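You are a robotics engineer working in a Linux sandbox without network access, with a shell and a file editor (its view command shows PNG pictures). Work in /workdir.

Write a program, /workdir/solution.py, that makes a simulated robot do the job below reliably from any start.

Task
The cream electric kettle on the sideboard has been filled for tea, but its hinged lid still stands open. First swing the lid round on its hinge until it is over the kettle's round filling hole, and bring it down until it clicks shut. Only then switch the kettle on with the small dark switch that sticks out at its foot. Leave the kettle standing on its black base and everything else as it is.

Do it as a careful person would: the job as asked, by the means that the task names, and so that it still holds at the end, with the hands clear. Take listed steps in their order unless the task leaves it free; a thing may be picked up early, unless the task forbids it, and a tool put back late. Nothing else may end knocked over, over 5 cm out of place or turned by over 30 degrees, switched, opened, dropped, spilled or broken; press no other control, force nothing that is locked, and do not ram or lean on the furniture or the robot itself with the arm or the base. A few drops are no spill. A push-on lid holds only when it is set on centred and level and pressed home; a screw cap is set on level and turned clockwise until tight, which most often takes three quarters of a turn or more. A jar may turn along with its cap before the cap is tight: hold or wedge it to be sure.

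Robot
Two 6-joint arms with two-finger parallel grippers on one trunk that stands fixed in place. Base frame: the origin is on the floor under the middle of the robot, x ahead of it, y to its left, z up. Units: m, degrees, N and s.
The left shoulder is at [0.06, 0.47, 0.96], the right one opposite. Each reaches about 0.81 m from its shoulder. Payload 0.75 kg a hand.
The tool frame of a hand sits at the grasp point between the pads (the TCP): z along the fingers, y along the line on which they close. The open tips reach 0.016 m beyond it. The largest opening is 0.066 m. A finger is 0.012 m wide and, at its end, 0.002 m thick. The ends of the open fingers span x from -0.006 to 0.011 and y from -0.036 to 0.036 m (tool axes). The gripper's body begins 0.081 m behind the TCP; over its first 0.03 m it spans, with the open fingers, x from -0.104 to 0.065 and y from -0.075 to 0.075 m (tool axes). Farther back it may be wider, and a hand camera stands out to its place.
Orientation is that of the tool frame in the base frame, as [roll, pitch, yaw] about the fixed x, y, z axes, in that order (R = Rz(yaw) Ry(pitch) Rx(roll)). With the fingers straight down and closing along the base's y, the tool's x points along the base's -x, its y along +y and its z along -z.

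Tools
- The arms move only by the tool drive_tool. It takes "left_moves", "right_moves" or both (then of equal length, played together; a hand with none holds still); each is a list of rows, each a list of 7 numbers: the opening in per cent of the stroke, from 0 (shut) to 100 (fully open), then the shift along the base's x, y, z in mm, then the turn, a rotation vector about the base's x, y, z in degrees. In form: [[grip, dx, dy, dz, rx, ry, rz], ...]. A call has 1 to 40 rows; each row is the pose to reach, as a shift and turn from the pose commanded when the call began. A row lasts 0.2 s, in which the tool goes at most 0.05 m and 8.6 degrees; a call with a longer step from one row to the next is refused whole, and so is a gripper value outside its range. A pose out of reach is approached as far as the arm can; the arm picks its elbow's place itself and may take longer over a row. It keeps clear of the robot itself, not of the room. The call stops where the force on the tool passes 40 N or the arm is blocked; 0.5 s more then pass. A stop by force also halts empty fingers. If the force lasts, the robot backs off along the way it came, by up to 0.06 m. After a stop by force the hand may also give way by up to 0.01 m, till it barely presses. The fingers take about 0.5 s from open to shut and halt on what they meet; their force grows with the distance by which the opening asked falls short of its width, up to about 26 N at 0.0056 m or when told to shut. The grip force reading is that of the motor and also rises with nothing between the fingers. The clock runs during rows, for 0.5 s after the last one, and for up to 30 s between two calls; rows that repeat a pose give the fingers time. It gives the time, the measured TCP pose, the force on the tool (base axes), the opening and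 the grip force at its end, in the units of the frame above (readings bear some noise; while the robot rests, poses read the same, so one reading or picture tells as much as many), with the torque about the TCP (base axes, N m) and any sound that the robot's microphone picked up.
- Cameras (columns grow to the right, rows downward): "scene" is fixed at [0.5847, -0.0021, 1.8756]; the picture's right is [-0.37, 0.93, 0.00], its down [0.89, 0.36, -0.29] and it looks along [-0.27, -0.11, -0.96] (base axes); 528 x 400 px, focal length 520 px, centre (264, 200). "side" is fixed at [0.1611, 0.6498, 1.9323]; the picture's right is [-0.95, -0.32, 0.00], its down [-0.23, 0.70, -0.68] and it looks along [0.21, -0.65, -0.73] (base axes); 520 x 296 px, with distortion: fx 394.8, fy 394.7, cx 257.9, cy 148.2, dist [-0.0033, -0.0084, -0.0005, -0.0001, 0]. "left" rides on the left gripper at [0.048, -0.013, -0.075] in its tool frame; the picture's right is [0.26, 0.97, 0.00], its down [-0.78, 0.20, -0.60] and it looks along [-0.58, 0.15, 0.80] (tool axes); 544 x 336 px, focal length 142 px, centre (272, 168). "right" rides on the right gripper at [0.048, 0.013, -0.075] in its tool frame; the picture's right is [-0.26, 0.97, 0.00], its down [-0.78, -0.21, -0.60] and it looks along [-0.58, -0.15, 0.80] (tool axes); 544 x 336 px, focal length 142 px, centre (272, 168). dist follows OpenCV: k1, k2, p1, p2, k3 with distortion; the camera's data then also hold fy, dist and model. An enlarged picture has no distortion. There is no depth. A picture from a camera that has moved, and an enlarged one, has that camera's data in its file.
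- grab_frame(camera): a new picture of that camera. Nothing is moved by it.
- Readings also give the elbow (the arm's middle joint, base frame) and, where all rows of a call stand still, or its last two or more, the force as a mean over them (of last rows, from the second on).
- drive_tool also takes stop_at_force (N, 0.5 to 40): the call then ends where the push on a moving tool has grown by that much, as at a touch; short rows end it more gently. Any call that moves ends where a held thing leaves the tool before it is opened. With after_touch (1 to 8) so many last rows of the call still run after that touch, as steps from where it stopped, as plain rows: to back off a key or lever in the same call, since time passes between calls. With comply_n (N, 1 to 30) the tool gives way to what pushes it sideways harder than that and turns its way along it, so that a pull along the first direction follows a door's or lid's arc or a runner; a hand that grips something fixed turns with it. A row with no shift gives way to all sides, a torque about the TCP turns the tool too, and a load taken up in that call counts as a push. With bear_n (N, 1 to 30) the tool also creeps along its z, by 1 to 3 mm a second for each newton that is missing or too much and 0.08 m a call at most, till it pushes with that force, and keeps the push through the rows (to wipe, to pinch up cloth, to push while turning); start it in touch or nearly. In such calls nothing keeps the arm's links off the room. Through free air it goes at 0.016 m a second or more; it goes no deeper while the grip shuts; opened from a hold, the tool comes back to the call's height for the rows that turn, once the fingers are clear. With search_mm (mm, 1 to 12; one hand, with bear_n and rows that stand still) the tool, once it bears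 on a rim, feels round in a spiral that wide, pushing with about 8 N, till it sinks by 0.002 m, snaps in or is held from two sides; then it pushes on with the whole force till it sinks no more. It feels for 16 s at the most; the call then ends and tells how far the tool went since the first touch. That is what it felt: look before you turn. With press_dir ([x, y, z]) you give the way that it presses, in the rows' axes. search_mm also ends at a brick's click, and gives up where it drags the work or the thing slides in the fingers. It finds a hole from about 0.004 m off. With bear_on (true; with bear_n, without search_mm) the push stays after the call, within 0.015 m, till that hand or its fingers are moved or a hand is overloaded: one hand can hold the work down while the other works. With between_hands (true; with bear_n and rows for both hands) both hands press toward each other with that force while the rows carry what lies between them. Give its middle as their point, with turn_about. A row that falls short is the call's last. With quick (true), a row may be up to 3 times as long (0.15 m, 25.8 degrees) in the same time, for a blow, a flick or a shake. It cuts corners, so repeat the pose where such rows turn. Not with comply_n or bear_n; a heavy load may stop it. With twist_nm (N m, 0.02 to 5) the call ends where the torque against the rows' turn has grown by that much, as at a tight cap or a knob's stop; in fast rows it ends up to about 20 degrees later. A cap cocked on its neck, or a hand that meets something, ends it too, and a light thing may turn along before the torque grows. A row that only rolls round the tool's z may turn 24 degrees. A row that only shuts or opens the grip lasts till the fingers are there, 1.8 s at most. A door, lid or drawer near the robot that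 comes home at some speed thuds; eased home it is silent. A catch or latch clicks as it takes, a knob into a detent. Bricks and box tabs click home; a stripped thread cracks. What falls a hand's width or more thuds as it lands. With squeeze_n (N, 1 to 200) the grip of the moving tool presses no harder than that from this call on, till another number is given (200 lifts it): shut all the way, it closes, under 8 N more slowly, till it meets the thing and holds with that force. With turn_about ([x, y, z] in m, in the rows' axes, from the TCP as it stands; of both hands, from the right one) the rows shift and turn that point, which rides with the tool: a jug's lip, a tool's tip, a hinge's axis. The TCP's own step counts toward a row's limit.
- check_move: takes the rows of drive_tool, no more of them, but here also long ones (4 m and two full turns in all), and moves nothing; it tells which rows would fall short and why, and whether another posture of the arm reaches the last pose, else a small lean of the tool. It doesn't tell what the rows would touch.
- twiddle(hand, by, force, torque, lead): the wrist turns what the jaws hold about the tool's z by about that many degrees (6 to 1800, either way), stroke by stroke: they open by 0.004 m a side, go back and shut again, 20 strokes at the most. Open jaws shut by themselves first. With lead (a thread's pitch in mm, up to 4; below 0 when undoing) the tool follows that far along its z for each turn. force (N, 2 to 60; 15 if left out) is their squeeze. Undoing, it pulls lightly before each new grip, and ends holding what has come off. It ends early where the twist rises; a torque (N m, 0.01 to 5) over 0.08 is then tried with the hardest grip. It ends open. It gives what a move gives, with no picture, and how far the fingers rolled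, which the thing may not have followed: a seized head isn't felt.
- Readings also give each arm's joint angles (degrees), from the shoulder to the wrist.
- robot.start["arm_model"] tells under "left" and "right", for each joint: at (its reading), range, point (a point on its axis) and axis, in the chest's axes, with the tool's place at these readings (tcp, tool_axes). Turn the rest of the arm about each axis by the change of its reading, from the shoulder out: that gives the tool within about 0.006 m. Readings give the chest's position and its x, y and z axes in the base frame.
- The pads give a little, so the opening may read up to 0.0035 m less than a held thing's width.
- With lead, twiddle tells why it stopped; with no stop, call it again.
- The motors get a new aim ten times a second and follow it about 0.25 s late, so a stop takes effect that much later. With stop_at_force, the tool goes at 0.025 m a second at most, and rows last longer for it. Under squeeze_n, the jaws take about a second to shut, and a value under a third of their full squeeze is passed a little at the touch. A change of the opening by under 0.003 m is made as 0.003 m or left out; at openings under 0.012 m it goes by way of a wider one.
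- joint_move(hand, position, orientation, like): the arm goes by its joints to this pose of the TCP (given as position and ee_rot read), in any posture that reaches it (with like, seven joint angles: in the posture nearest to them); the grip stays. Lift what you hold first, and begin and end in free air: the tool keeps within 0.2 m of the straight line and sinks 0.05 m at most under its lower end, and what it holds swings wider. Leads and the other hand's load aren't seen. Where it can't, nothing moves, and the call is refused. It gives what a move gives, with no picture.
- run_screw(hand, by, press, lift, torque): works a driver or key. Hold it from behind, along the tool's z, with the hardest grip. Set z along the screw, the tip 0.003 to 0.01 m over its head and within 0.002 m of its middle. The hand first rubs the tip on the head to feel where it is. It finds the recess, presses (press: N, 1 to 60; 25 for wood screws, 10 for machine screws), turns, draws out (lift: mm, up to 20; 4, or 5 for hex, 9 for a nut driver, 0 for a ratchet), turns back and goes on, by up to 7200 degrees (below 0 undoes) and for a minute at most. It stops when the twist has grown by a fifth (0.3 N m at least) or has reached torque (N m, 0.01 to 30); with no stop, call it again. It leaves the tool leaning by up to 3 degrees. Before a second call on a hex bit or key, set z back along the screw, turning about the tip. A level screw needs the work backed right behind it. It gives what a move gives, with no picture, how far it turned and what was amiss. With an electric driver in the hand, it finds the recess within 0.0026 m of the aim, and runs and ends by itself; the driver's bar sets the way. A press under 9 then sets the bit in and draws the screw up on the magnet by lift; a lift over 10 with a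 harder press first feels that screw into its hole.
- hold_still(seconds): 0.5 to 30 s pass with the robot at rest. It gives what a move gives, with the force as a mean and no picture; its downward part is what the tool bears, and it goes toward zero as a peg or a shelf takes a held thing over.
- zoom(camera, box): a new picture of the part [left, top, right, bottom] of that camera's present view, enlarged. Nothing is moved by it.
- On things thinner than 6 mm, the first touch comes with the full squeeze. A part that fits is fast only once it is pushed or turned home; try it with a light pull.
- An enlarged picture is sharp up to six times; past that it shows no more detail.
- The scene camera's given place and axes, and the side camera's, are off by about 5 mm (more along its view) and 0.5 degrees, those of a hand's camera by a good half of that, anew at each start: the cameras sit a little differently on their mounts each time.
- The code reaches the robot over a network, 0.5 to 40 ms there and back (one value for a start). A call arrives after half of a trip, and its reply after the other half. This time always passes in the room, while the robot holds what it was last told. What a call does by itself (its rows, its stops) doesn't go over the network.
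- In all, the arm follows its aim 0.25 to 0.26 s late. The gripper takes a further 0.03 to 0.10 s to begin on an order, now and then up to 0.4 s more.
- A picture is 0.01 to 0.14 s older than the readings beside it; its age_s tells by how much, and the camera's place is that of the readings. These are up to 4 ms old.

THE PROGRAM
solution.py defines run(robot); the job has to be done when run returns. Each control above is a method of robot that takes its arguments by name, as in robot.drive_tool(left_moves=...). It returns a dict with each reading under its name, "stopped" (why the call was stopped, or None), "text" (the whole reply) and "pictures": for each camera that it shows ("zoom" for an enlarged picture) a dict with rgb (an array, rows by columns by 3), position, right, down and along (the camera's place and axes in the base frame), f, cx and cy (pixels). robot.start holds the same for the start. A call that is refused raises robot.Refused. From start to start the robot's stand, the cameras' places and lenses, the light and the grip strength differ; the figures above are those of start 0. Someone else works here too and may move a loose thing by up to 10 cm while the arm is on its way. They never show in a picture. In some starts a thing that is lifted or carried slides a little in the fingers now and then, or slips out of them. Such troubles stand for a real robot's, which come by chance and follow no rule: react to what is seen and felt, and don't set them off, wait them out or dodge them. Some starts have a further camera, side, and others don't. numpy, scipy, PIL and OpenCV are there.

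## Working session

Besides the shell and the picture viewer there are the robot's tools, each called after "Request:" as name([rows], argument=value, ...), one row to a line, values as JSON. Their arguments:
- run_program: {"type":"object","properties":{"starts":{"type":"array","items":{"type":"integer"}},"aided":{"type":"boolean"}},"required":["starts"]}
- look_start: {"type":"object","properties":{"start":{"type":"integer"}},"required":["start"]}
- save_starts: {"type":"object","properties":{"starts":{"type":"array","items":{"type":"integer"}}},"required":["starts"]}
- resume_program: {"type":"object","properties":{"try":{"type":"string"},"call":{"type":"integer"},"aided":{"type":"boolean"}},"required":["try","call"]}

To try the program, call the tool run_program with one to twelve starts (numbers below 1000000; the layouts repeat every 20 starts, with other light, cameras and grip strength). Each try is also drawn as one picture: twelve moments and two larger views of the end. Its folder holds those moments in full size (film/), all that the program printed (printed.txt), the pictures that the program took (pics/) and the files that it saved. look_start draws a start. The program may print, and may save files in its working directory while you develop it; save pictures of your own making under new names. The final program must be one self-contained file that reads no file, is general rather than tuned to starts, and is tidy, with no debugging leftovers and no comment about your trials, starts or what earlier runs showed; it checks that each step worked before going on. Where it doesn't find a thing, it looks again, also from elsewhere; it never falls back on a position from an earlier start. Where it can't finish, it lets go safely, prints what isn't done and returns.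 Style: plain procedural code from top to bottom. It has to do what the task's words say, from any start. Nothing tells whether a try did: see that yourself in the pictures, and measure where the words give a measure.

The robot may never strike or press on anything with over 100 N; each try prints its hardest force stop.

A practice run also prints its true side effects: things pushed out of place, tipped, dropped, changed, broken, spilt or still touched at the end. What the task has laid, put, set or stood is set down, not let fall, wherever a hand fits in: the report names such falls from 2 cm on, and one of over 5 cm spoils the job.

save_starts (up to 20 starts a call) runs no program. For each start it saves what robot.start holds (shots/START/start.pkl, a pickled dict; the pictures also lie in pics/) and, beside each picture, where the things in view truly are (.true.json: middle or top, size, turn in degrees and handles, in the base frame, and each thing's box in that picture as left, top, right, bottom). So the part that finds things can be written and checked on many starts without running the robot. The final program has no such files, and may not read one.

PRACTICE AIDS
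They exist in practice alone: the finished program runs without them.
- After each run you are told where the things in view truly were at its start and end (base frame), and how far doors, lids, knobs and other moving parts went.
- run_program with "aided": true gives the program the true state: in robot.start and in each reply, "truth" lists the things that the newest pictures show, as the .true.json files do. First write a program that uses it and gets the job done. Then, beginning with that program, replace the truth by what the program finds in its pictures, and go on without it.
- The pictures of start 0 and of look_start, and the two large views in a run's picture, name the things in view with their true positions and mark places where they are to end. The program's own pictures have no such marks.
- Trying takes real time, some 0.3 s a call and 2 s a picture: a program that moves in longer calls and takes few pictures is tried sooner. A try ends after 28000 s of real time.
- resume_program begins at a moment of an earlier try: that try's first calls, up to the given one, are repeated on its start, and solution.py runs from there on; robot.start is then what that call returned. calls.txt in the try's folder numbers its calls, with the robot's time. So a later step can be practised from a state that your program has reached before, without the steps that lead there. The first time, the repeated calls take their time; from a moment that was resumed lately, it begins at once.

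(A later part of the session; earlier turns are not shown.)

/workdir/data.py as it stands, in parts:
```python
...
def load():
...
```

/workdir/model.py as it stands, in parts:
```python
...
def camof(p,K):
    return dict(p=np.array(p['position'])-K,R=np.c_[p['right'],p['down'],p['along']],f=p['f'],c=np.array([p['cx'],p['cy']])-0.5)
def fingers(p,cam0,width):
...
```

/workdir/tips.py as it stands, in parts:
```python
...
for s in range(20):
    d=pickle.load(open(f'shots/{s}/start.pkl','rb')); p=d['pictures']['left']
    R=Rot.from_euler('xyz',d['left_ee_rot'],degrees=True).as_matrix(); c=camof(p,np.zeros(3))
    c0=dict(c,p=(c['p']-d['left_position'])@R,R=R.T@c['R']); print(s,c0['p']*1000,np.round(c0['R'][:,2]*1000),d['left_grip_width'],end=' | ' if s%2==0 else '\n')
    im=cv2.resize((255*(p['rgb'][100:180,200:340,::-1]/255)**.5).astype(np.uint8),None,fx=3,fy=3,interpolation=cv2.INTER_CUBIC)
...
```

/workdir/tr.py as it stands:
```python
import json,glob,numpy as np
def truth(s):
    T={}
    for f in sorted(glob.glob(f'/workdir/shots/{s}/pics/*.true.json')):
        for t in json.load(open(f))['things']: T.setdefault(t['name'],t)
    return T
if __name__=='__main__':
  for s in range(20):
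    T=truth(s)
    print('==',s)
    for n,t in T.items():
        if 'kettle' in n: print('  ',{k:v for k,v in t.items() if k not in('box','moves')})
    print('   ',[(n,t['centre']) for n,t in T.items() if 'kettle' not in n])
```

View /workdir/v.png

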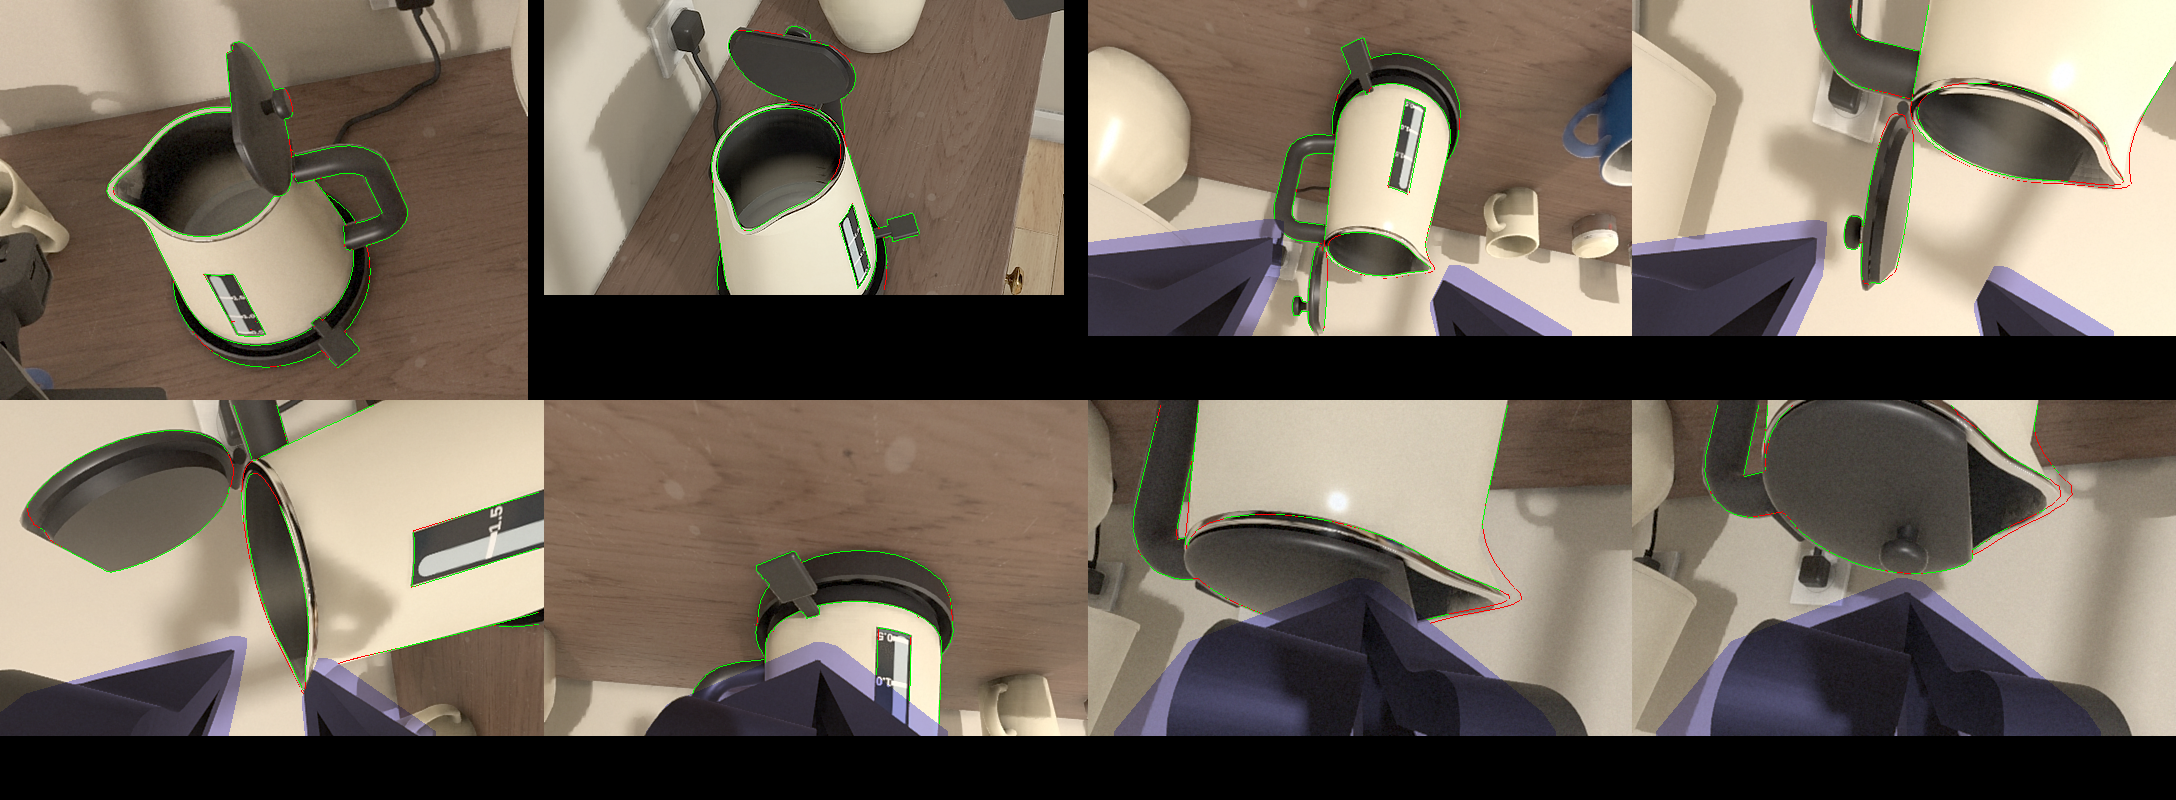

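```bash
cd /workdir; cat > main.py <<'E'
"""Shut the kettle's lid, then switch the kettle on, with the left hand.

The kettle is found by laying the outline of a model of it over the pictures. A fixed camera
tells where it stands; the hand's camera then tells where the hand truly is beside it.

Places are given in the kettle's frame (m): the origin is on the sideboard under its middle,
x runs along the lid's hinge, y toward the spout and z up. A stance of the hand is
(heading, dip, roll) in degrees: where the fingers point, how far below the level, and how
far the hand is rolled about them.
"""
import cv2
import numpy as np
from scipy.spatial.transform import Rotation

HINGE = np.array([0.0, -0.062, 0.215])
LID_OPEN = 82                    # degrees
LID_TOP = 0.222                  # height of the shut lid where it is pressed
SWITCH_PIVOT = np.array([0.0727, 0.0, 0.038])
SWITCH_BEARING = 210             # degrees round the kettle, from its x
SWITCH_TRAVEL = 14               # degrees
PADDLE_TOP = 0.040

NOTHING, CREAM, DARK, LID, PADDLE = range(5)
SHADE = np.array([0, 1, -1, -1, -1], np.float32)
GOOD_FIT = 0.55                  # share of the outline that must lie on edges of the picture

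TIPS = np.array([0.001, 0.0, 0.016])      # midway between the fingertips, tool frame
LOW_CORNER = np.array([0.008, 0.0, 0.016])  # the corner of the shut tips that presses
OPEN, LOOSE, SHUT = 100, 40, 0            # grip, per cent
VIEW = np.array([-0.21, -0.02, 0.35]), (-10, 45, 0)
SWITCH_STANCE = (-5, 50, 0)


class Trouble(Exception):
    """A step did not work."""


# ---------------------------------------------------------------- the kettle's shape

def turn(axis, degrees):
    return Rotation.from_euler(axis, degrees, degrees=True).as_matrix()


def quads(grid):
    corners = [grid[:-1, :-1], grid[:-1, 1:], grid[1:, 1:], grid[1:, :-1]]
    return np.stack(corners, 2).reshape(-1, 4, 3)


def lathe(profile, steps=40):
    """A grid of points: the (radius, height) profile spun about z."""
    angle = np.linspace(0, 2 * np.pi, steps + 1)
    radius, z = np.array(profile, float).T[:, :, None]
    return np.stack([radius * np.cos(angle), radius * np.sin(angle), z + 0 * angle], -1)


def bar(start, end, half_width, low, high):
    ring = [(-half_width, low), (half_width, low), (half_width, high), (-half_width, high),
            (-half_width, low)]
    caps = [[(x, 0, (low + high) / 2)] * 5 for x in (start, end)]
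    sides = [[(x, y, z) for y, z in ring] for x in np.linspace(start, end, 5)]
    return quads(np.array([caps[0], *sides, caps[1]]))


def body_radius(z):
    t = (z - 0.0326) / 0.1794
    return 0.0789 - 0.0194 * t + 0.0036 * t * (1 - t)


def kettle_model(lid_angle, switch_angle=0):
    """The faces of the kettle on its base, each one's part, and how far forward it is drawn."""
    base = lathe([(0.0885, 0), (0.0885, 0.022), (0.078, 0.022), (0.078, 0.0326),
                  (0.05, 0.0326), (0.025, 0.0326), (0, 0.0326)])

    heights = np.r_[np.linspace(0.0326, 0.182, 11), np.linspace(0.188, 0.212, 5)]
    body = lathe([(body_radius(z), z) for z in heights] + [(0.0556, 0.212)], 72)
    spout = np.exp(-((np.linspace(0, 360, 73) - 90) / 19) ** 2)
    body[..., 1] += 0.021 * spout * np.clip((body[..., 2] - 0.175) / 0.037, 0, 1) ** 2

    z = np.linspace(0.0507, 0.16, 9)[:, None]
    radius = body_radius(z)
    angle = np.radians(168) + np.linspace(-0.0118, 0.0118, 4) / radius
    gauge = np.stack([radius * np.cos(angle), radius * np.sin(angle), z + 0 * angle], -1)

    path = 0.001 * np.array([
        (-62, 193.4), (-71, 194), (-80, 195), (-96.3, 196.4), (-105.7, 194.3), (-114, 188.5),
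        (-120, 180), (-122.5, 169.5), (-123.7, 150), (-124.7, 130), (-125.7, 110), (-126.8, 90),
        (-125.3, 79.6), (-119.8, 69.8), (-110.6, 62), (-99.6, 57.8), (-85, 55), (-76, 53)])
    way = np.gradient(path, axis=0)
    way /= np.linalg.norm(way, axis=1, keepdims=True)
    handle = lathe([(0.0106, 0)] * len(path), 12)
    handle[..., 2] = path[:, 1:] - handle[..., 1] * way[:, :1]
    handle[..., 1] = path[:, :1] + handle[..., 1] * way[:, 1:]

    disc = lathe([(0, -0.006), (0.02, -0.006), (0.035, -0.006), (0.0527, -0.006),
                  (0.0527, -0.001), (0.0582, -0.001), (0.0582, 0.002), (0.0466, 0.0045),
                  (0.035, 0.0064), (0.0175, 0.0082), (0, 0.0088)])
    disc[..., 1] = np.minimum(disc[..., 1], 0.038)
    knob = lathe([(0.005, 0.009), (0.005, 0.019), (0.0107, 0.02), (0.0107, 0.026), (0, 0.028)], 12)
    lid = np.vstack([quads(disc), quads(knob) + [0, 0.0126, 0]]) - [0, HINGE[1], 0]
    lid = lid @ turn("x", lid_angle).T + HINGE

    switch = np.vstack([bar(0.0785, 0.0974, 0.0043, 0.035, 0.0395),
                        bar(0.0974, 0.1254, 0.012, 0.036, 0.039)])
    switch = (switch - SWITCH_PIVOT) @ turn("y", switch_angle).T + SWITCH_PIVOT
    switch = switch @ turn("z", SWITCH_BEARING).T

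    parts = [(quads(base), DARK, 0), (quads(body), CREAM, 0), (quads(gauge), DARK, 0.012),
             (quads(handle), DARK, 0), (lid, LID, 0), (switch, PADDLE, 0)]
    faces, kinds, forward = zip(*parts)
    counts = [len(f) for f in faces]
    return np.vstack(faces), np.repeat(kinds, counts), np.repeat(forward, counts)


# ---------------------------------------------------------------- laying it over a picture

def camera_of(picture, origin=np.zeros(3), axes=np.eye(3)):
    """The picture's camera, in the frame that has this origin and these axes."""
    return {"at": axes.T @ (picture["position"] - origin),
            "axes": axes.T @ np.c_[picture["right"], picture["down"], picture["along"]],
            "f": picture["f"], "centre": np.array([picture["cx"], picture["cy"]]) - 0.5,
            "shape": picture["rgb"].shape[:2]}


def project(camera, points):
    local = (points - camera["at"]) @ camera["axes"]
    pixels = local[..., :2] / np.maximum(local[..., 2:], 1e-3) * camera["f"] + camera["centre"]
    return pixels, local[..., 2]


def rays(camera, pixels):
    flat = (pixels - camera["centre"]) / camera["f"]
    return np.insert(flat, 2, 1.0, axis=-1) @ camera["axes"].T


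def moved(camera, step, pivot):
    """The camera shifted by step[:3] and turned about the pivot by step[3:]."""
    rotation = Rotation.from_rotvec(step[3:]).as_matrix()
    return dict(camera, at=pivot + rotation @ (camera["at"] - pivot) + step[:3],
                axes=rotation @ camera["axes"])


def tone(picture):
    """A grey picture in which black plastic is darker than wood, and wood darker than cream."""
    rgb = picture["rgb"].astype(np.float32)
    warmth = np.maximum(2 * rgb[..., 0] - rgb[..., 2], 0)
    return cv2.GaussianBlur(np.log(warmth + 25), (0, 0), 1.0)


def outline(camera, model, hidden=None):
    """The model's visible edges: pixels, normals toward the brighter side, points and parts."""
    faces, kinds, forward = model
    pixels, depths = project(camera, faces)
    toward = camera["at"] - faces.mean(1)
    normals = np.cross(faces[:, 2] - faces[:, 0], faces[:, 3] - faces[:, 1])
    facing = (toward * normals).sum(1) > 0
    kinds = np.where((kinds == CREAM) & ~facing, DARK, kinds)
    order = np.argsort(forward * facing - np.linalg.norm(toward, axis=1))
    corners = np.round(pixels * 16).astype(np.int32)
    drawn = np.full(camera["shape"], -1, np.int32)
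    for face in order[depths.min(1)[order] > 0.02]:
        cv2.fillConvexPoly(drawn, corners[face], int(face), cv2.LINE_8, 4)
    part, depth = np.r_[kinds, NOTHING][drawn], np.r_[depths.mean(1), np.inf][drawn]

    shade = SHADE[part]
    smooth = cv2.GaussianBlur(shade, (0, 0), 1.2)
    slope = np.dstack([cv2.Sobel(smooth, -1, 1, 0), cv2.Sobel(smooth, -1, 0, 1)])
    usable = np.pad(np.ones(np.subtract(shade.shape, 10), bool), 5)
    if hidden is not None:
        usable &= ~hidden
    found = []
    for du, dv in ((1, 0), (0, 1)):
        v, u = np.nonzero(usable & (shade != np.roll(shade, (-dv, -du), (0, 1))))
        steep = np.abs(slope[v, u, dv]) > np.maximum(np.abs(slope[v, u, du]), 0.8)
        v, u = v[steep], u[steep]
        nearer = depth[v + dv, u + du] < depth[v, u]
        own = v + dv * nearer, u + du * nearer
        found.append(np.c_[u + du / 2, v + dv / 2, slope[v, u], depth[own], part[own]])
    edge = np.vstack(found)
    return {"pixels": edge[:, :2], "parts": edge[:, 5],
            "normals": edge[:, 2:4] / np.linalg.norm(edge[:, 2:4], axis=1, keepdims=True),
            "points": camera["at"] + rays(camera, edge[:, :2]) * edge[:, 4:5]}


def slide(grey, edges, reach):
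    """The shift in pixels that lays the outline best on the picture's edges, and its score."""
    if len(edges["pixels"]) < 100:
        return np.zeros(2), 0.0
    smooth = cv2.GaussianBlur(grey, (0, 0), 1.0)
    slope = np.stack([cv2.Sobel(smooth, -1, 1, 0), cv2.Sobel(smooth, -1, 0, 1)]) / 8
    slope /= np.linalg.norm(slope, axis=0) + 0.04
    slope = np.pad(slope, ((0, 0), (reach, reach), (reach, reach)))
    size = 2 * reach + 1
    picked = np.linspace(0, len(edges["pixels"]) - 1, 250).astype(int)
    score = np.zeros((size, size), np.float32)
    for (u, v), (nu, nv) in zip(edges["pixels"][picked].astype(int), edges["normals"][picked]):
        score += nu * slope[0, v:v + size, u:u + size] + nv * slope[1, v:v + size, u:u + size]
    v, u = np.unravel_index(score.argmax(), score.shape)
    return np.array([u, v], float) - reach, float(score.max()) / len(picked)


def nearest_edges(grey, edges, reach):
    """For each point of the outline: how far off the picture's edge lies, and how clear it is."""
    steps = np.arange(-reach - 1.0, reach + 2.0)
    spots = edges["pixels"][:, None] + steps[:, None] * edges["normals"][:, None]
    profile = cv2.remap(grey, spots.astype(np.float32), None, cv2.INTER_LINEAR,
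                        borderMode=cv2.BORDER_REPLICATE)
    rise = (profile[:, 2:] - profile[:, :-2]) / 2
    before, here, after, steps = rise[:, :-2], rise[:, 1:-1], rise[:, 2:], steps[2:-2]
    merit = np.minimum(here, 0.15) * np.exp(-(steps / reach) ** 2)
    merit *= (here >= after) & (here > before)
    best = np.arange(len(merit)), merit.argmax(1)
    bend = np.minimum(before[best] - 2 * here[best] + after[best], -1e-6)
    offsets = steps[best[1]] + np.clip((before[best] - after[best]) / (2 * bend), -0.5, 0.5)
    return offsets, np.clip((here[best] - 0.02) / 0.08, 0, 1) * (merit[best] > 0)


def matched(grey, edges):
    """Which points of the outline lie on an edge of the picture."""
    offsets, weights = nearest_edges(grey, edges, 4)
    return (np.abs(offsets) < 2) & (weights > 0.15)


def fit(grey, camera, model, pivot, doubt, hidden=None):
    """Moves the camera till the outline lies on the picture's edges. Gives it with the share of
    the outline that does. doubt is how far it may well shift (m) and turn (rad)."""
    stiffness = 1 / np.square(doubt)
    total = np.zeros(6)
    for reach in (16, 12, 8, 6, 4, 3, None):
        edges = outline(camera, model, hidden)
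        if len(edges["pixels"]) < 200:
            return camera, 0.0
        if reach is None:
            return camera, matched(grey, edges).mean()
        offsets, weights = nearest_edges(grey, edges, reach)
        nudged = [project(moved(camera, step, pivot), edges["points"])[0]
                  for step in 1e-5 * np.eye(6)]
        jacobian = ((nudged - edges["pixels"]) * edges["normals"]).sum(2).T / 1e-5
        step = np.zeros(6)
        for sharpness in range(2, 10):
            misses = (offsets - jacobian @ step) / max(reach / sharpness, 0.7)
            weighted = jacobian.T * weights / (1 + misses ** 2) ** 2 / (4 * reach)
            step = np.linalg.solve(weighted @ jacobian + np.diag(stiffness),
                                   weighted @ offsets - stiffness * total)
        camera, total = moved(camera, step, pivot), total + step


def enlarge(robot, name, camera, point, width):
    """An enlarged picture, so many pixels of the plain one wide, round a point."""
    whole = np.array(camera["shape"][::-1])
    size = whole * min(1, width / whole[0])
    corner = np.clip(project(camera, point)[0] - size / 2, 0, whole - size)
    box = [int(n) for n in (*corner, *(corner + size))]
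    return robot.zoom(camera=name, box=box)["pictures"]["zoom"]


# ---------------------------------------------------------------- finding the kettle

def try_place(picture, grey, model, origin, yaw, reach):
    """Slides the model about by up to reach (m) at this height. Gives (score, origin, yaw)."""
    camera = camera_of(picture, origin, turn("z", yaw))
    middle = np.array([0, 0, 0.12])
    pixel, depth = project(camera, middle)
    if depth < 0.15 or np.any(pixel < 0) or np.any(pixel > camera["shape"][::-1]):
        return 0.0, origin, yaw
    shift, score = slide(grey, outline(camera, model), int(reach * camera["f"] / depth) + 1)
    ray = rays(camera, pixel + shift)
    spot = camera["at"] + ray * (middle[2] - camera["at"][2]) / ray[2]
    return score, origin + turn("z", yaw) @ (spot - middle), yaw


def likely_places(picture):
    """Searches all that the hand can reach at a sideboard's height. Gives the best few guesses
    as (score, origin, yaw, lid angle)."""
    grey = tone(picture)
    models = {angle: kettle_model(angle) for angle in (LID_OPEN, 0)}
    rough = [try_place(picture, grey, models[LID_OPEN], np.array([x, y, z]), yaw, 0.11)
             for x in (0.4, 0.55, 0.7) for y in np.arange(-0.3, 0.61, 0.15)
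             for z, yaw in ((0.74, 0), (0.8, 120), (0.86, 240))]
    places = []
    for score, origin, _ in sorted(rough, key=lambda guess: -guess[0]):
        if score > 0 and all(np.linalg.norm((origin - other)[:2]) > 0.05 for other in places):
            places.append(origin)
    guesses = [max(((*try_place(picture, grey, model, origin, yaw, 0.03), angle)
                    for angle, model in models.items() for yaw in range(-180, 180, 15)),
                   key=lambda guess: guess[0]) for origin in places[:4]]
    return sorted(guesses, key=lambda guess: -guess[0])


def locate(picture, origin, yaw, lid_angle):
    """Refines a guess in an enlarged picture. Gives (share matched, origin, yaw)."""
    grey, model = tone(picture), kettle_model(lid_angle)
    given = camera_of(picture)
    sight = origin - given["at"]
    _, origin, yaw = max((try_place(picture, grey, model, origin + sight * farther, yaw + more, 0.03)
                          for farther in (-0.08, -0.04, 0, 0.04, 0.08) for more in (-8, 0, 8)),
                         key=lambda guess: guess[0])
    camera, share = fit(grey, camera_of(picture, origin, turn("z", yaw)), model, np.zeros(3),
                        [0.05, 0.05, 0.05, 0.02, 0.02, 0.3])
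    axes = given["axes"] @ camera["axes"].T
    return share, given["at"] - axes @ camera["at"], np.degrees(np.arctan2(axes[1, 0], axes[0, 0]))


def find_kettle(robot, job):
    """Sets the kettle's frame, from the first camera that shows it clearly."""
    for name in [name for name in ("scene", "side", "left") if name in robot.start["pictures"]]:
        picture = robot.grab_frame(camera=name)["pictures"][name]
        camera = camera_of(picture)
        for _, origin, yaw, lid_angle in likely_places(picture)[:2]:
            middle = origin + [0, 0, 0.15]
            width = 0.55 * camera["f"] / project(camera, middle)[1]
            share, origin, yaw = locate(enlarge(robot, name, camera, middle, width),
                                        origin, yaw, lid_angle)
            if share > GOOD_FIT:
                job.update(origin=origin, axes=turn("z", yaw), lid=lid_angle,
                           shift=np.zeros(3), twist=np.eye(3))
                return True
    return False


# ---------------------------------------------------------------- the hand

def stance_axes(stance):
    heading, dip, roll = stance
    return turn("z", heading) @ turn("y", 90 + dip) @ turn("z", roll)


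def read_pose(job):
    """The tool's place and axes as the motors give them."""
    reading = job["reading"]
    axes = Rotation.from_euler("xyz", reading["left_ee_rot"], degrees=True).as_matrix()
    return job["axes"].T @ (reading["left_position"] - job["origin"]), job["axes"].T @ axes


def true_pose(job):
    """The same, put right by what the hand's camera last saw."""
    place, axes = read_pose(job)
    return place + job["shift"], job["twist"] @ axes


def where(job, point=TIPS):
    place, axes = true_pose(job)
    return place + axes @ point


def drive(robot, job, way, pace, point=TIPS, **options):
    """Takes a point of the hand through the (place, stance, grip) of the way, by at most pace
    (m) a row. Gives whether a click was heard."""
    start, start_axes = true_pose(job)
    place, axes, rows = start, start_axes, []
    for goal, stance, grip in way:
        goal_axes = stance_axes(stance)
        shift = goal - goal_axes @ point - place
        swing = Rotation.from_matrix(goal_axes @ axes.T).as_rotvec(degrees=True)
        count = int(max(np.linalg.norm(shift) / pace, np.linalg.norm(swing) / 7)) + 1
        for part in np.arange(1, count + 1) / count:
            turned = (Rotation.from_rotvec(swing * part, degrees=True)
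                      * Rotation.from_matrix(axes @ start_axes.T)).as_rotvec(degrees=True)
            rows.append([grip, *(1000 * job["axes"] @ (place + shift * part - start)).tolist(),
                         *(job["axes"] @ turned).tolist()])
        place, axes = place + shift, goal_axes
    job["reading"] = reading = robot.drive_tool(left_moves=rows, **options)
    if reading["stopped"] and "stop_at_force" not in options:
        raise Trouble("the arm was stopped on its way: " + reading["stopped"])
    return "click" in reading["text"]


def finger_mask(camera, opening):
    """The pixels that the fingers hide; the camera is given in the tool's frame."""
    mask = np.zeros(camera["shape"], np.uint8)
    for side in (-1, 1):
        corners = [(x, side * (opening / 2 + y), z)
                   for xs, thickness, z in (((-0.007, 0.011), 0.003, 0.016),
                                            ((-0.016, 0.02), 0.03, -0.04),
                                            ((-0.016, 0.02), 0.03, -0.068))
                   for x in xs for y in (0, thickness)]
        pixels = project(camera, np.array(corners))[0].astype(np.int32)
        cv2.fillConvexPoly(mask, cv2.convexHull(pixels), 1)
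    return cv2.dilate(mask, np.ones((9, 9), np.uint8)) > 0


def look(robot, job, focus, first=False):
    """Takes a picture from the hand, and learns from it where the hand truly is and how the lid
    stands. Gives the picture and its camera."""
    mount = job["mount"]
    place, axes = true_pose(job)
    picture = enlarge(robot, "left", mount, axes.T @ (focus - place), 300)
    lens = {key: camera_of(picture)[key] for key in ("f", "centre", "shape")}
    hidden = finger_mask(dict(mount, **lens), job["reading"]["left_grip_width"])
    grey, model = tone(picture), kettle_model(job["lid"], job["switch"])
    camera = dict(lens, at=place + axes @ mount["at"], axes=axes @ mount["axes"])
    doubt = [0.02] * 3 + [0.08] * 3 if first else [0.006] * 3 + [0.03] * 3

    shift, _ = slide(grey, outline(camera, model, hidden), 80 if first else 25)
    aside = np.r_[0, 0, 0, camera["axes"] @ [shift[1], -shift[0], 0] / camera["f"]]
    camera, share = max((fit(grey, guess, model, guess["at"], doubt, hidden)
                         for guess in (camera, moved(camera, aside, camera["at"]))),
                        key=lambda result: result[1])

    def lid_match(angle):
        edges = outline(camera, kettle_model(angle, job["switch"]), hidden)
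        return 2 * matched(grey, edges).sum() - len(edges["pixels"])

    if share > GOOD_FIT / 2:
        rough = max([job["lid"], *range(0, 86, 4)], key=lid_match)
        job["lid"] = max([rough, *range(max(rough - 2, 0), rough + 3)], key=lid_match)
        model = kettle_model(job["lid"], job["switch"])
        camera, share = fit(grey, camera, model, camera["at"], doubt, hidden)
    if share < GOOD_FIT:
        raise Trouble("the kettle is not where the hand's camera should show it")
    read_place, read_axes = read_pose(job)
    axes = camera["axes"] @ mount["axes"].T
    job.update(shift=camera["at"] - axes @ mount["at"] - read_place, twist=axes @ read_axes.T)
    return picture, camera


def draw_back(robot, job):
    """Draws the hand straight back from whatever it touches, and a little up."""
    shift = job["axes"] @ (-70 * true_pose(job)[1][:, 2] + [0, 0, 25])
    grip = float(np.clip(job["reading"]["left_grip_width"] / 0.00066, 0, 100))
    rows = [[grip, *(shift * k / 6).tolist(), 0, 0, 0] for k in range(1, 7)]
    job["reading"] = robot.drive_tool(left_moves=rows)


# ---------------------------------------------------------------- the steps

def take_bearings(robot, job):
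    """Finds the kettle and brings the hand before it, where its camera shows all of it."""
    if not find_kettle(robot, job):
        job.update(origin=np.zeros(3), axes=np.eye(3), shift=np.zeros(3), twist=np.eye(3))
        drive(robot, job, [(np.array([0.28, 0.3, 1.2]), (-25, 55, 0), OPEN)], 0.03)
        if not find_kettle(robot, job):
            raise Trouble("no camera shows the kettle")
    drive(robot, job, [(*VIEW, OPEN)], 0.03)
    look(robot, job, [0, 0, 0.15], first=True)


def at_lid(angle, x=-0.033, out=0.078, grip=LOOSE):
    """The hand astride the lid's near edge, so far out from the hinge, with its camera on top:
    that way up the wrist can roll with the lid all the way down."""
    return HINGE + turn("x", angle) @ [x, out, 0], (-15, 15, 90 + angle), grip


def lower_lid(robot, job):
    """Swings the lid over the hole with its edge loosely between the fingers: one pushes it over,
    the other bears it down to just above the rim and slides out. Gives whether it clicked."""
    start = job["lid"]
    drive(robot, job, [(np.array([-0.2, -0.04, 0.33]), (-15, 25, 85), OPEN),
                       at_lid(start, x=-0.16, grip=OPEN)], 0.03)
    drive(robot, job, [at_lid(start, x=-0.1, grip=OPEN)], 0.015)
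    look(robot, job, [0, -0.02, 0.2])
    entry = at_lid(start, grip=OPEN)
    drive(robot, job, [entry], 0.01)
    if np.linalg.norm(where(job) - entry[0]) > 0.018:
        raise Trouble("the fingers did not get astride the lid")

    # The soft arm sinks as it turns back, so the swing begins farther out on the lid.
    drive(robot, job, [at_lid(start - 6, out=0.086, grip=70), at_lid(start - 14, out=0.09)], 0.004)
    for angle in (56, 44, 32):
        drive(robot, job, [at_lid(angle)], 0.005)
    look(robot, job, [-0.03, 0, 0.2])
    if job["lid"] > 50:
        raise Trouble("the lid did not come along with the fingers")

    level = at_lid(15)[1]
    clicked = drive(robot, job, [(np.array([-0.058, 0.018, 0.24]), level, LOOSE),
                                 (np.array([-0.08, 0.022, 0.24]), level, LOOSE)], 0.003)
    job["lid"] = 0
    return clicked


def press_down(robot, job, spot, stance, depth, force):
    """Presses on a spot from just above it till it clicks, or is firm. Gives whether it clicked."""
    for _ in range(3):
        goal = spot - [0, 0, depth + 0.015]
        if drive(robot, job, [(goal, stance, SHUT)], 0.004, LOW_CORNER, stop_at_force=force):
            return True
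        if where(job, LOW_CORNER)[2] < spot[2] - depth + 0.004:
            break
    return False


def lift_off(robot, job, stance):
    drive(robot, job, [(where(job) + [0, 0, 0.05], stance, SHUT)], 0.012)


def press_lid(robot, job, force):
    """Presses the lid home beside its knob. Gives whether it clicked."""
    spot, stance = np.array([-0.03, 0.015, LID_TOP]), (-20, 45, 0)
    drive(robot, job, [(spot + [-0.06, 0, 0.09], stance, SHUT)], 0.02, LOW_CORNER)
    drive(robot, job, [(spot + [0, 0, 0.045], stance, SHUT)], 0.01, LOW_CORNER)
    clicked = press_down(robot, job, spot, stance, 0.0, force)
    lift_off(robot, job, stance)
    return clicked


def shut_lid(robot, job):
    if job["lid"] > 40:
        job["latched"] = lower_lid(robot, job)
        drive(robot, job, [(np.array([-0.15, 0.01, 0.28]), (-15, 20, 90), OPEN),
                           (*VIEW, OPEN)], 0.02)
        look(robot, job, [0, 0, 0.15])
    for force in (10, 15):
        if job["lid"] > 40 or (job["latched"] and job["lid"] <= 2):
            break
        job["latched"] = press_lid(robot, job, force) or job["latched"]
        drive(robot, job, [(*VIEW, OPEN)], 0.02)
        look(robot, job, [0, 0, 0.15])
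    if job["lid"] > 2:
        job["latched"] = False
        raise Trouble("the lid is not down")


def light_is_on(picture, camera):
    """Whether the paddle shows its blue-white light."""
    middle = turn("z", SWITCH_BEARING) @ [0.108, 0, 0.032]
    (u, v), depth = project(camera, middle)
    rows, columns = np.indices(camera["shape"])
    near = np.hypot(columns - u, rows - v) < 0.014 * camera["f"] / depth
    red, _, blue = picture["rgb"][near].astype(int).T
    return np.count_nonzero((blue > 110) & (blue > 1.25 * red)) >= 3


def switch_on(robot, job):
    """Presses the paddle down with the shut fingertips, looking again on the way down to it."""
    outward = turn("z", SWITCH_BEARING)
    before = np.array([-0.17, -0.065, 0.16]), SWITCH_STANCE, SHUT
    foot = [-0.06, -0.03, 0.05]
    drive(robot, job, [before], 0.025)
    look(robot, job, foot)
    for radius, force in ((0.113, 9), (0.109, 12), (0.117, 15)):
        spot = outward @ [radius, 0, PADDLE_TOP]
        for height in (0.06, 0.03):
            drive(robot, job, [(spot + [0, 0, height], SWITCH_STANCE, SHUT)], 0.01, LOW_CORNER)
            look(robot, job, foot)
        clicked = press_down(robot, job, spot, SWITCH_STANCE, 0.01, force)
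        job["switch"] = SWITCH_TRAVEL if clicked else job["switch"]
        lift_off(robot, job, SWITCH_STANCE)
        drive(robot, job, [before], 0.02)
        if light_is_on(*look(robot, job, foot)):
            return
    raise Trouble("the switch's light is not on")


def run(robot):
    job = {"reading": robot.start, "origin": np.zeros(3), "axes": np.eye(3), "shift": np.zeros(3),
           "twist": np.eye(3), "lid": LID_OPEN, "switch": 0, "latched": False}
    job["mount"] = camera_of(robot.start["pictures"]["left"], *read_pose(job))
    to_do = ["shut the lid", "switch the kettle on"]
    for _ in range(3):
        try:
            take_bearings(robot, job)
            shut_lid(robot, job)
            to_do = ["switch the kettle on"]
            switch_on(robot, job)
            to_do = []
            drive(robot, job, [(*VIEW, SHUT)], 0.03)
            break
        except (Trouble, robot.Refused) as trouble:
            print("Drawing back:", trouble)
            draw_back(robot, job)
    print("Not done: " + ", ".join(to_do) if to_do else "The lid is shut and the kettle is on.")
E
cat > dbg.py <<'E'


# ======== development wrapper
import pickle as _pk, time as _tm
_LOG=[]; _drive=drive; _look=look; _run=run; _find=find_kettle; _fit=fit; _S={}
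def _f(v,k=1000): return '['+' '.join('%.0f'%(x*k) for x in v)+']'
def fit(grey,camera,model,pivot,doubt,hidden=None):
    c,s=_fit(grey,camera,model,pivot,doubt,hidden); _S.update(share=s,model=model,hidden=hidden,cam=c,grey=grey); return c,s
def drive(robot,job,way,pace,point=TIPS,**o):
    try:
        return _drive(robot,job,way,pace,point,**o)
    finally:
        r=job['reading']; t={t['name']:t for t in r.get('truth',[])}
        ex=[l[:70] for l in r['text'].split('\n') if not l.startswith(('left','right','chest','time'))]
        print('%5.1f go'%r['time'],_f(way[-1][0]),'err',_f(where(job,point)-way[-1][0]),'F',_f(r['left_force'],1),[(v['now'],v['centre']) for k,v in t.items() if k in('kettle lid',)],*ex)
        _LOG.append(('drive',dict(r)))
def look(robot,job,focus,first=False):
    _e=globals()['enlarge']
    def e(*a): _S['pic']=_e(*a); _S['job']=dict(job); return _S['pic']
    globals()['enlarge']=e
    try:
        return _look(robot,job,focus,first)
    finally:
        globals()['enlarge']=_e
        print('      look %.2f'%_S['share'],'lid',job['lid'],'shift',_f(job['shift']),'twist',_f(Rotation.from_matrix(job['twist']).as_rotvec(degrees=True),1),'tips',_f(where(job)))
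        _LOG.append(('look',dict(pic=_S['pic'],job=_S['job'],focus=focus,first=first,cam=_S['cam'],hidden=_S['hidden'],lid=job['lid'],switch=job['switch'],share=_S['share'])))
def find_kettle(robot,job):
    t=_tm.process_time(); ok=_find(robot,job)
    print('find',ok,'%.2f'%_S.get('share',0),_f(job['origin']),'yaw %.1f'%np.degrees(np.arctan2(job['axes'][1,0],job['axes'][0,0])),job['lid'],'%.1fs'%(_tm.process_time()-t)); return ok
def run(robot):
    try: _run(robot)
    finally: _pk.dump(_LOG,open('log.pkl','wb'))
E
cat > offfind.py <<'E'
import pickle,sys,time,json,glob
import main as m, numpy as np
from tr import truth
for s in map(int,sys.argv[2:]):
    d=pickle.load(open(f'shots/{s}/start.pkl','rb')); K=np.array(truth(s)['kettle lid']['pivot'])-m.HINGE
    p=d['pictures'].get(sys.argv[1])
    if p is None: continue
    t=time.time(); G=m.likely_places(p)
    print(s,'%.1fs'%(time.time()-t),[(round(g[0],2),np.round((g[1]-K)*1000).astype(int).tolist(),g[2],g[3]) for g in G[:2]])
E
python3 offfind.py scene $(seq 0 19)
```

```text
0 2.2s [(0.43, [7, -2, -60], 0, 82), (0.18, [-97, 317, -60], 120, 82)]
1 3.3s [(0.41, [-8, 23, -60], -120, 0), (0.24, [26, -374, -60], 105, 82)]
2 2.3s [(0.44, [0, 15, -60], -135, 0), (0.14, [51, 202, -60], -105, 82)]
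3 3.0s [(0.62, [34, 15, -60], 0, 0), (0.51, [-17, -7, 60], 0, 0)]
4 2.8s [(0.49, [-7, 28, -60], -120, 0), (0.21, [56, 276, 0], -180, 0)]
5 2.5s [(0.53, [20, 19, -60], 135, 0), (0.45, [-29, -3, 60], 120, 0)]
6 3.0s [(0.52, [10, 16, -60], 0, 0), (0.16, [114, 216, 60], 150, 82)]
7 2.5s [(0.48, [11, 11, -60], 0, 82), (0.15, [-61, 291, 0], -120, 0)]
8 2.5s [(0.47, [3, 11, -60], 0, 0), (0.28, [145, 595, -60], 0, 0)]
9 2.5s [(0.55, [-7, 21, -60], -135, 0), (0.28, [-307, -236, 60], -90, 0)]
10 2.5s [(0.53, [25, 19, -60], 0, 82), (0.3, [161, 595, -60], -180, 82)]
11 2.8s [(0.57, [19, 19, -60], 0, 82), (0.45, [-5, -11, 60], 0, 82)]
12 2.4s [(0.49, [9, 15, -60], -180, 0), (0.21, [-212, 280, -60], -150, 0)]
13 2.6s [(0.53, [-3, 19, -60], 0, 82), (0.34, [131, 592, -60], -150, 82)]
14 2.5s [(0.49, [8, 4, -60], 150, 0), (0.18, [-64, 262, 60], -165, 82)]
15 2.3s [(0.44, [-11, 16, -60], -120, 0), (0.26, [19, -378, -60], 105, 82)]
16 3.2s [(0.74, [-1, 7, 0], 0, 82), (0.23, [147, 611, -60], 165, 0)]
17 3.6s [(0.6, [36, 1, -60], 0, 0), (0.53, [-9, -17, 60], 135, 0)]
18 3.8s [(0.36, [-11, 0, -60], -150, 0), (0.23, [155, 2, -60], 165, 0)]
19 3.4s [(0.65, [23, -5, -60], 0, 0), (0.5, [-29, -22, 60], 135, 0)]
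```

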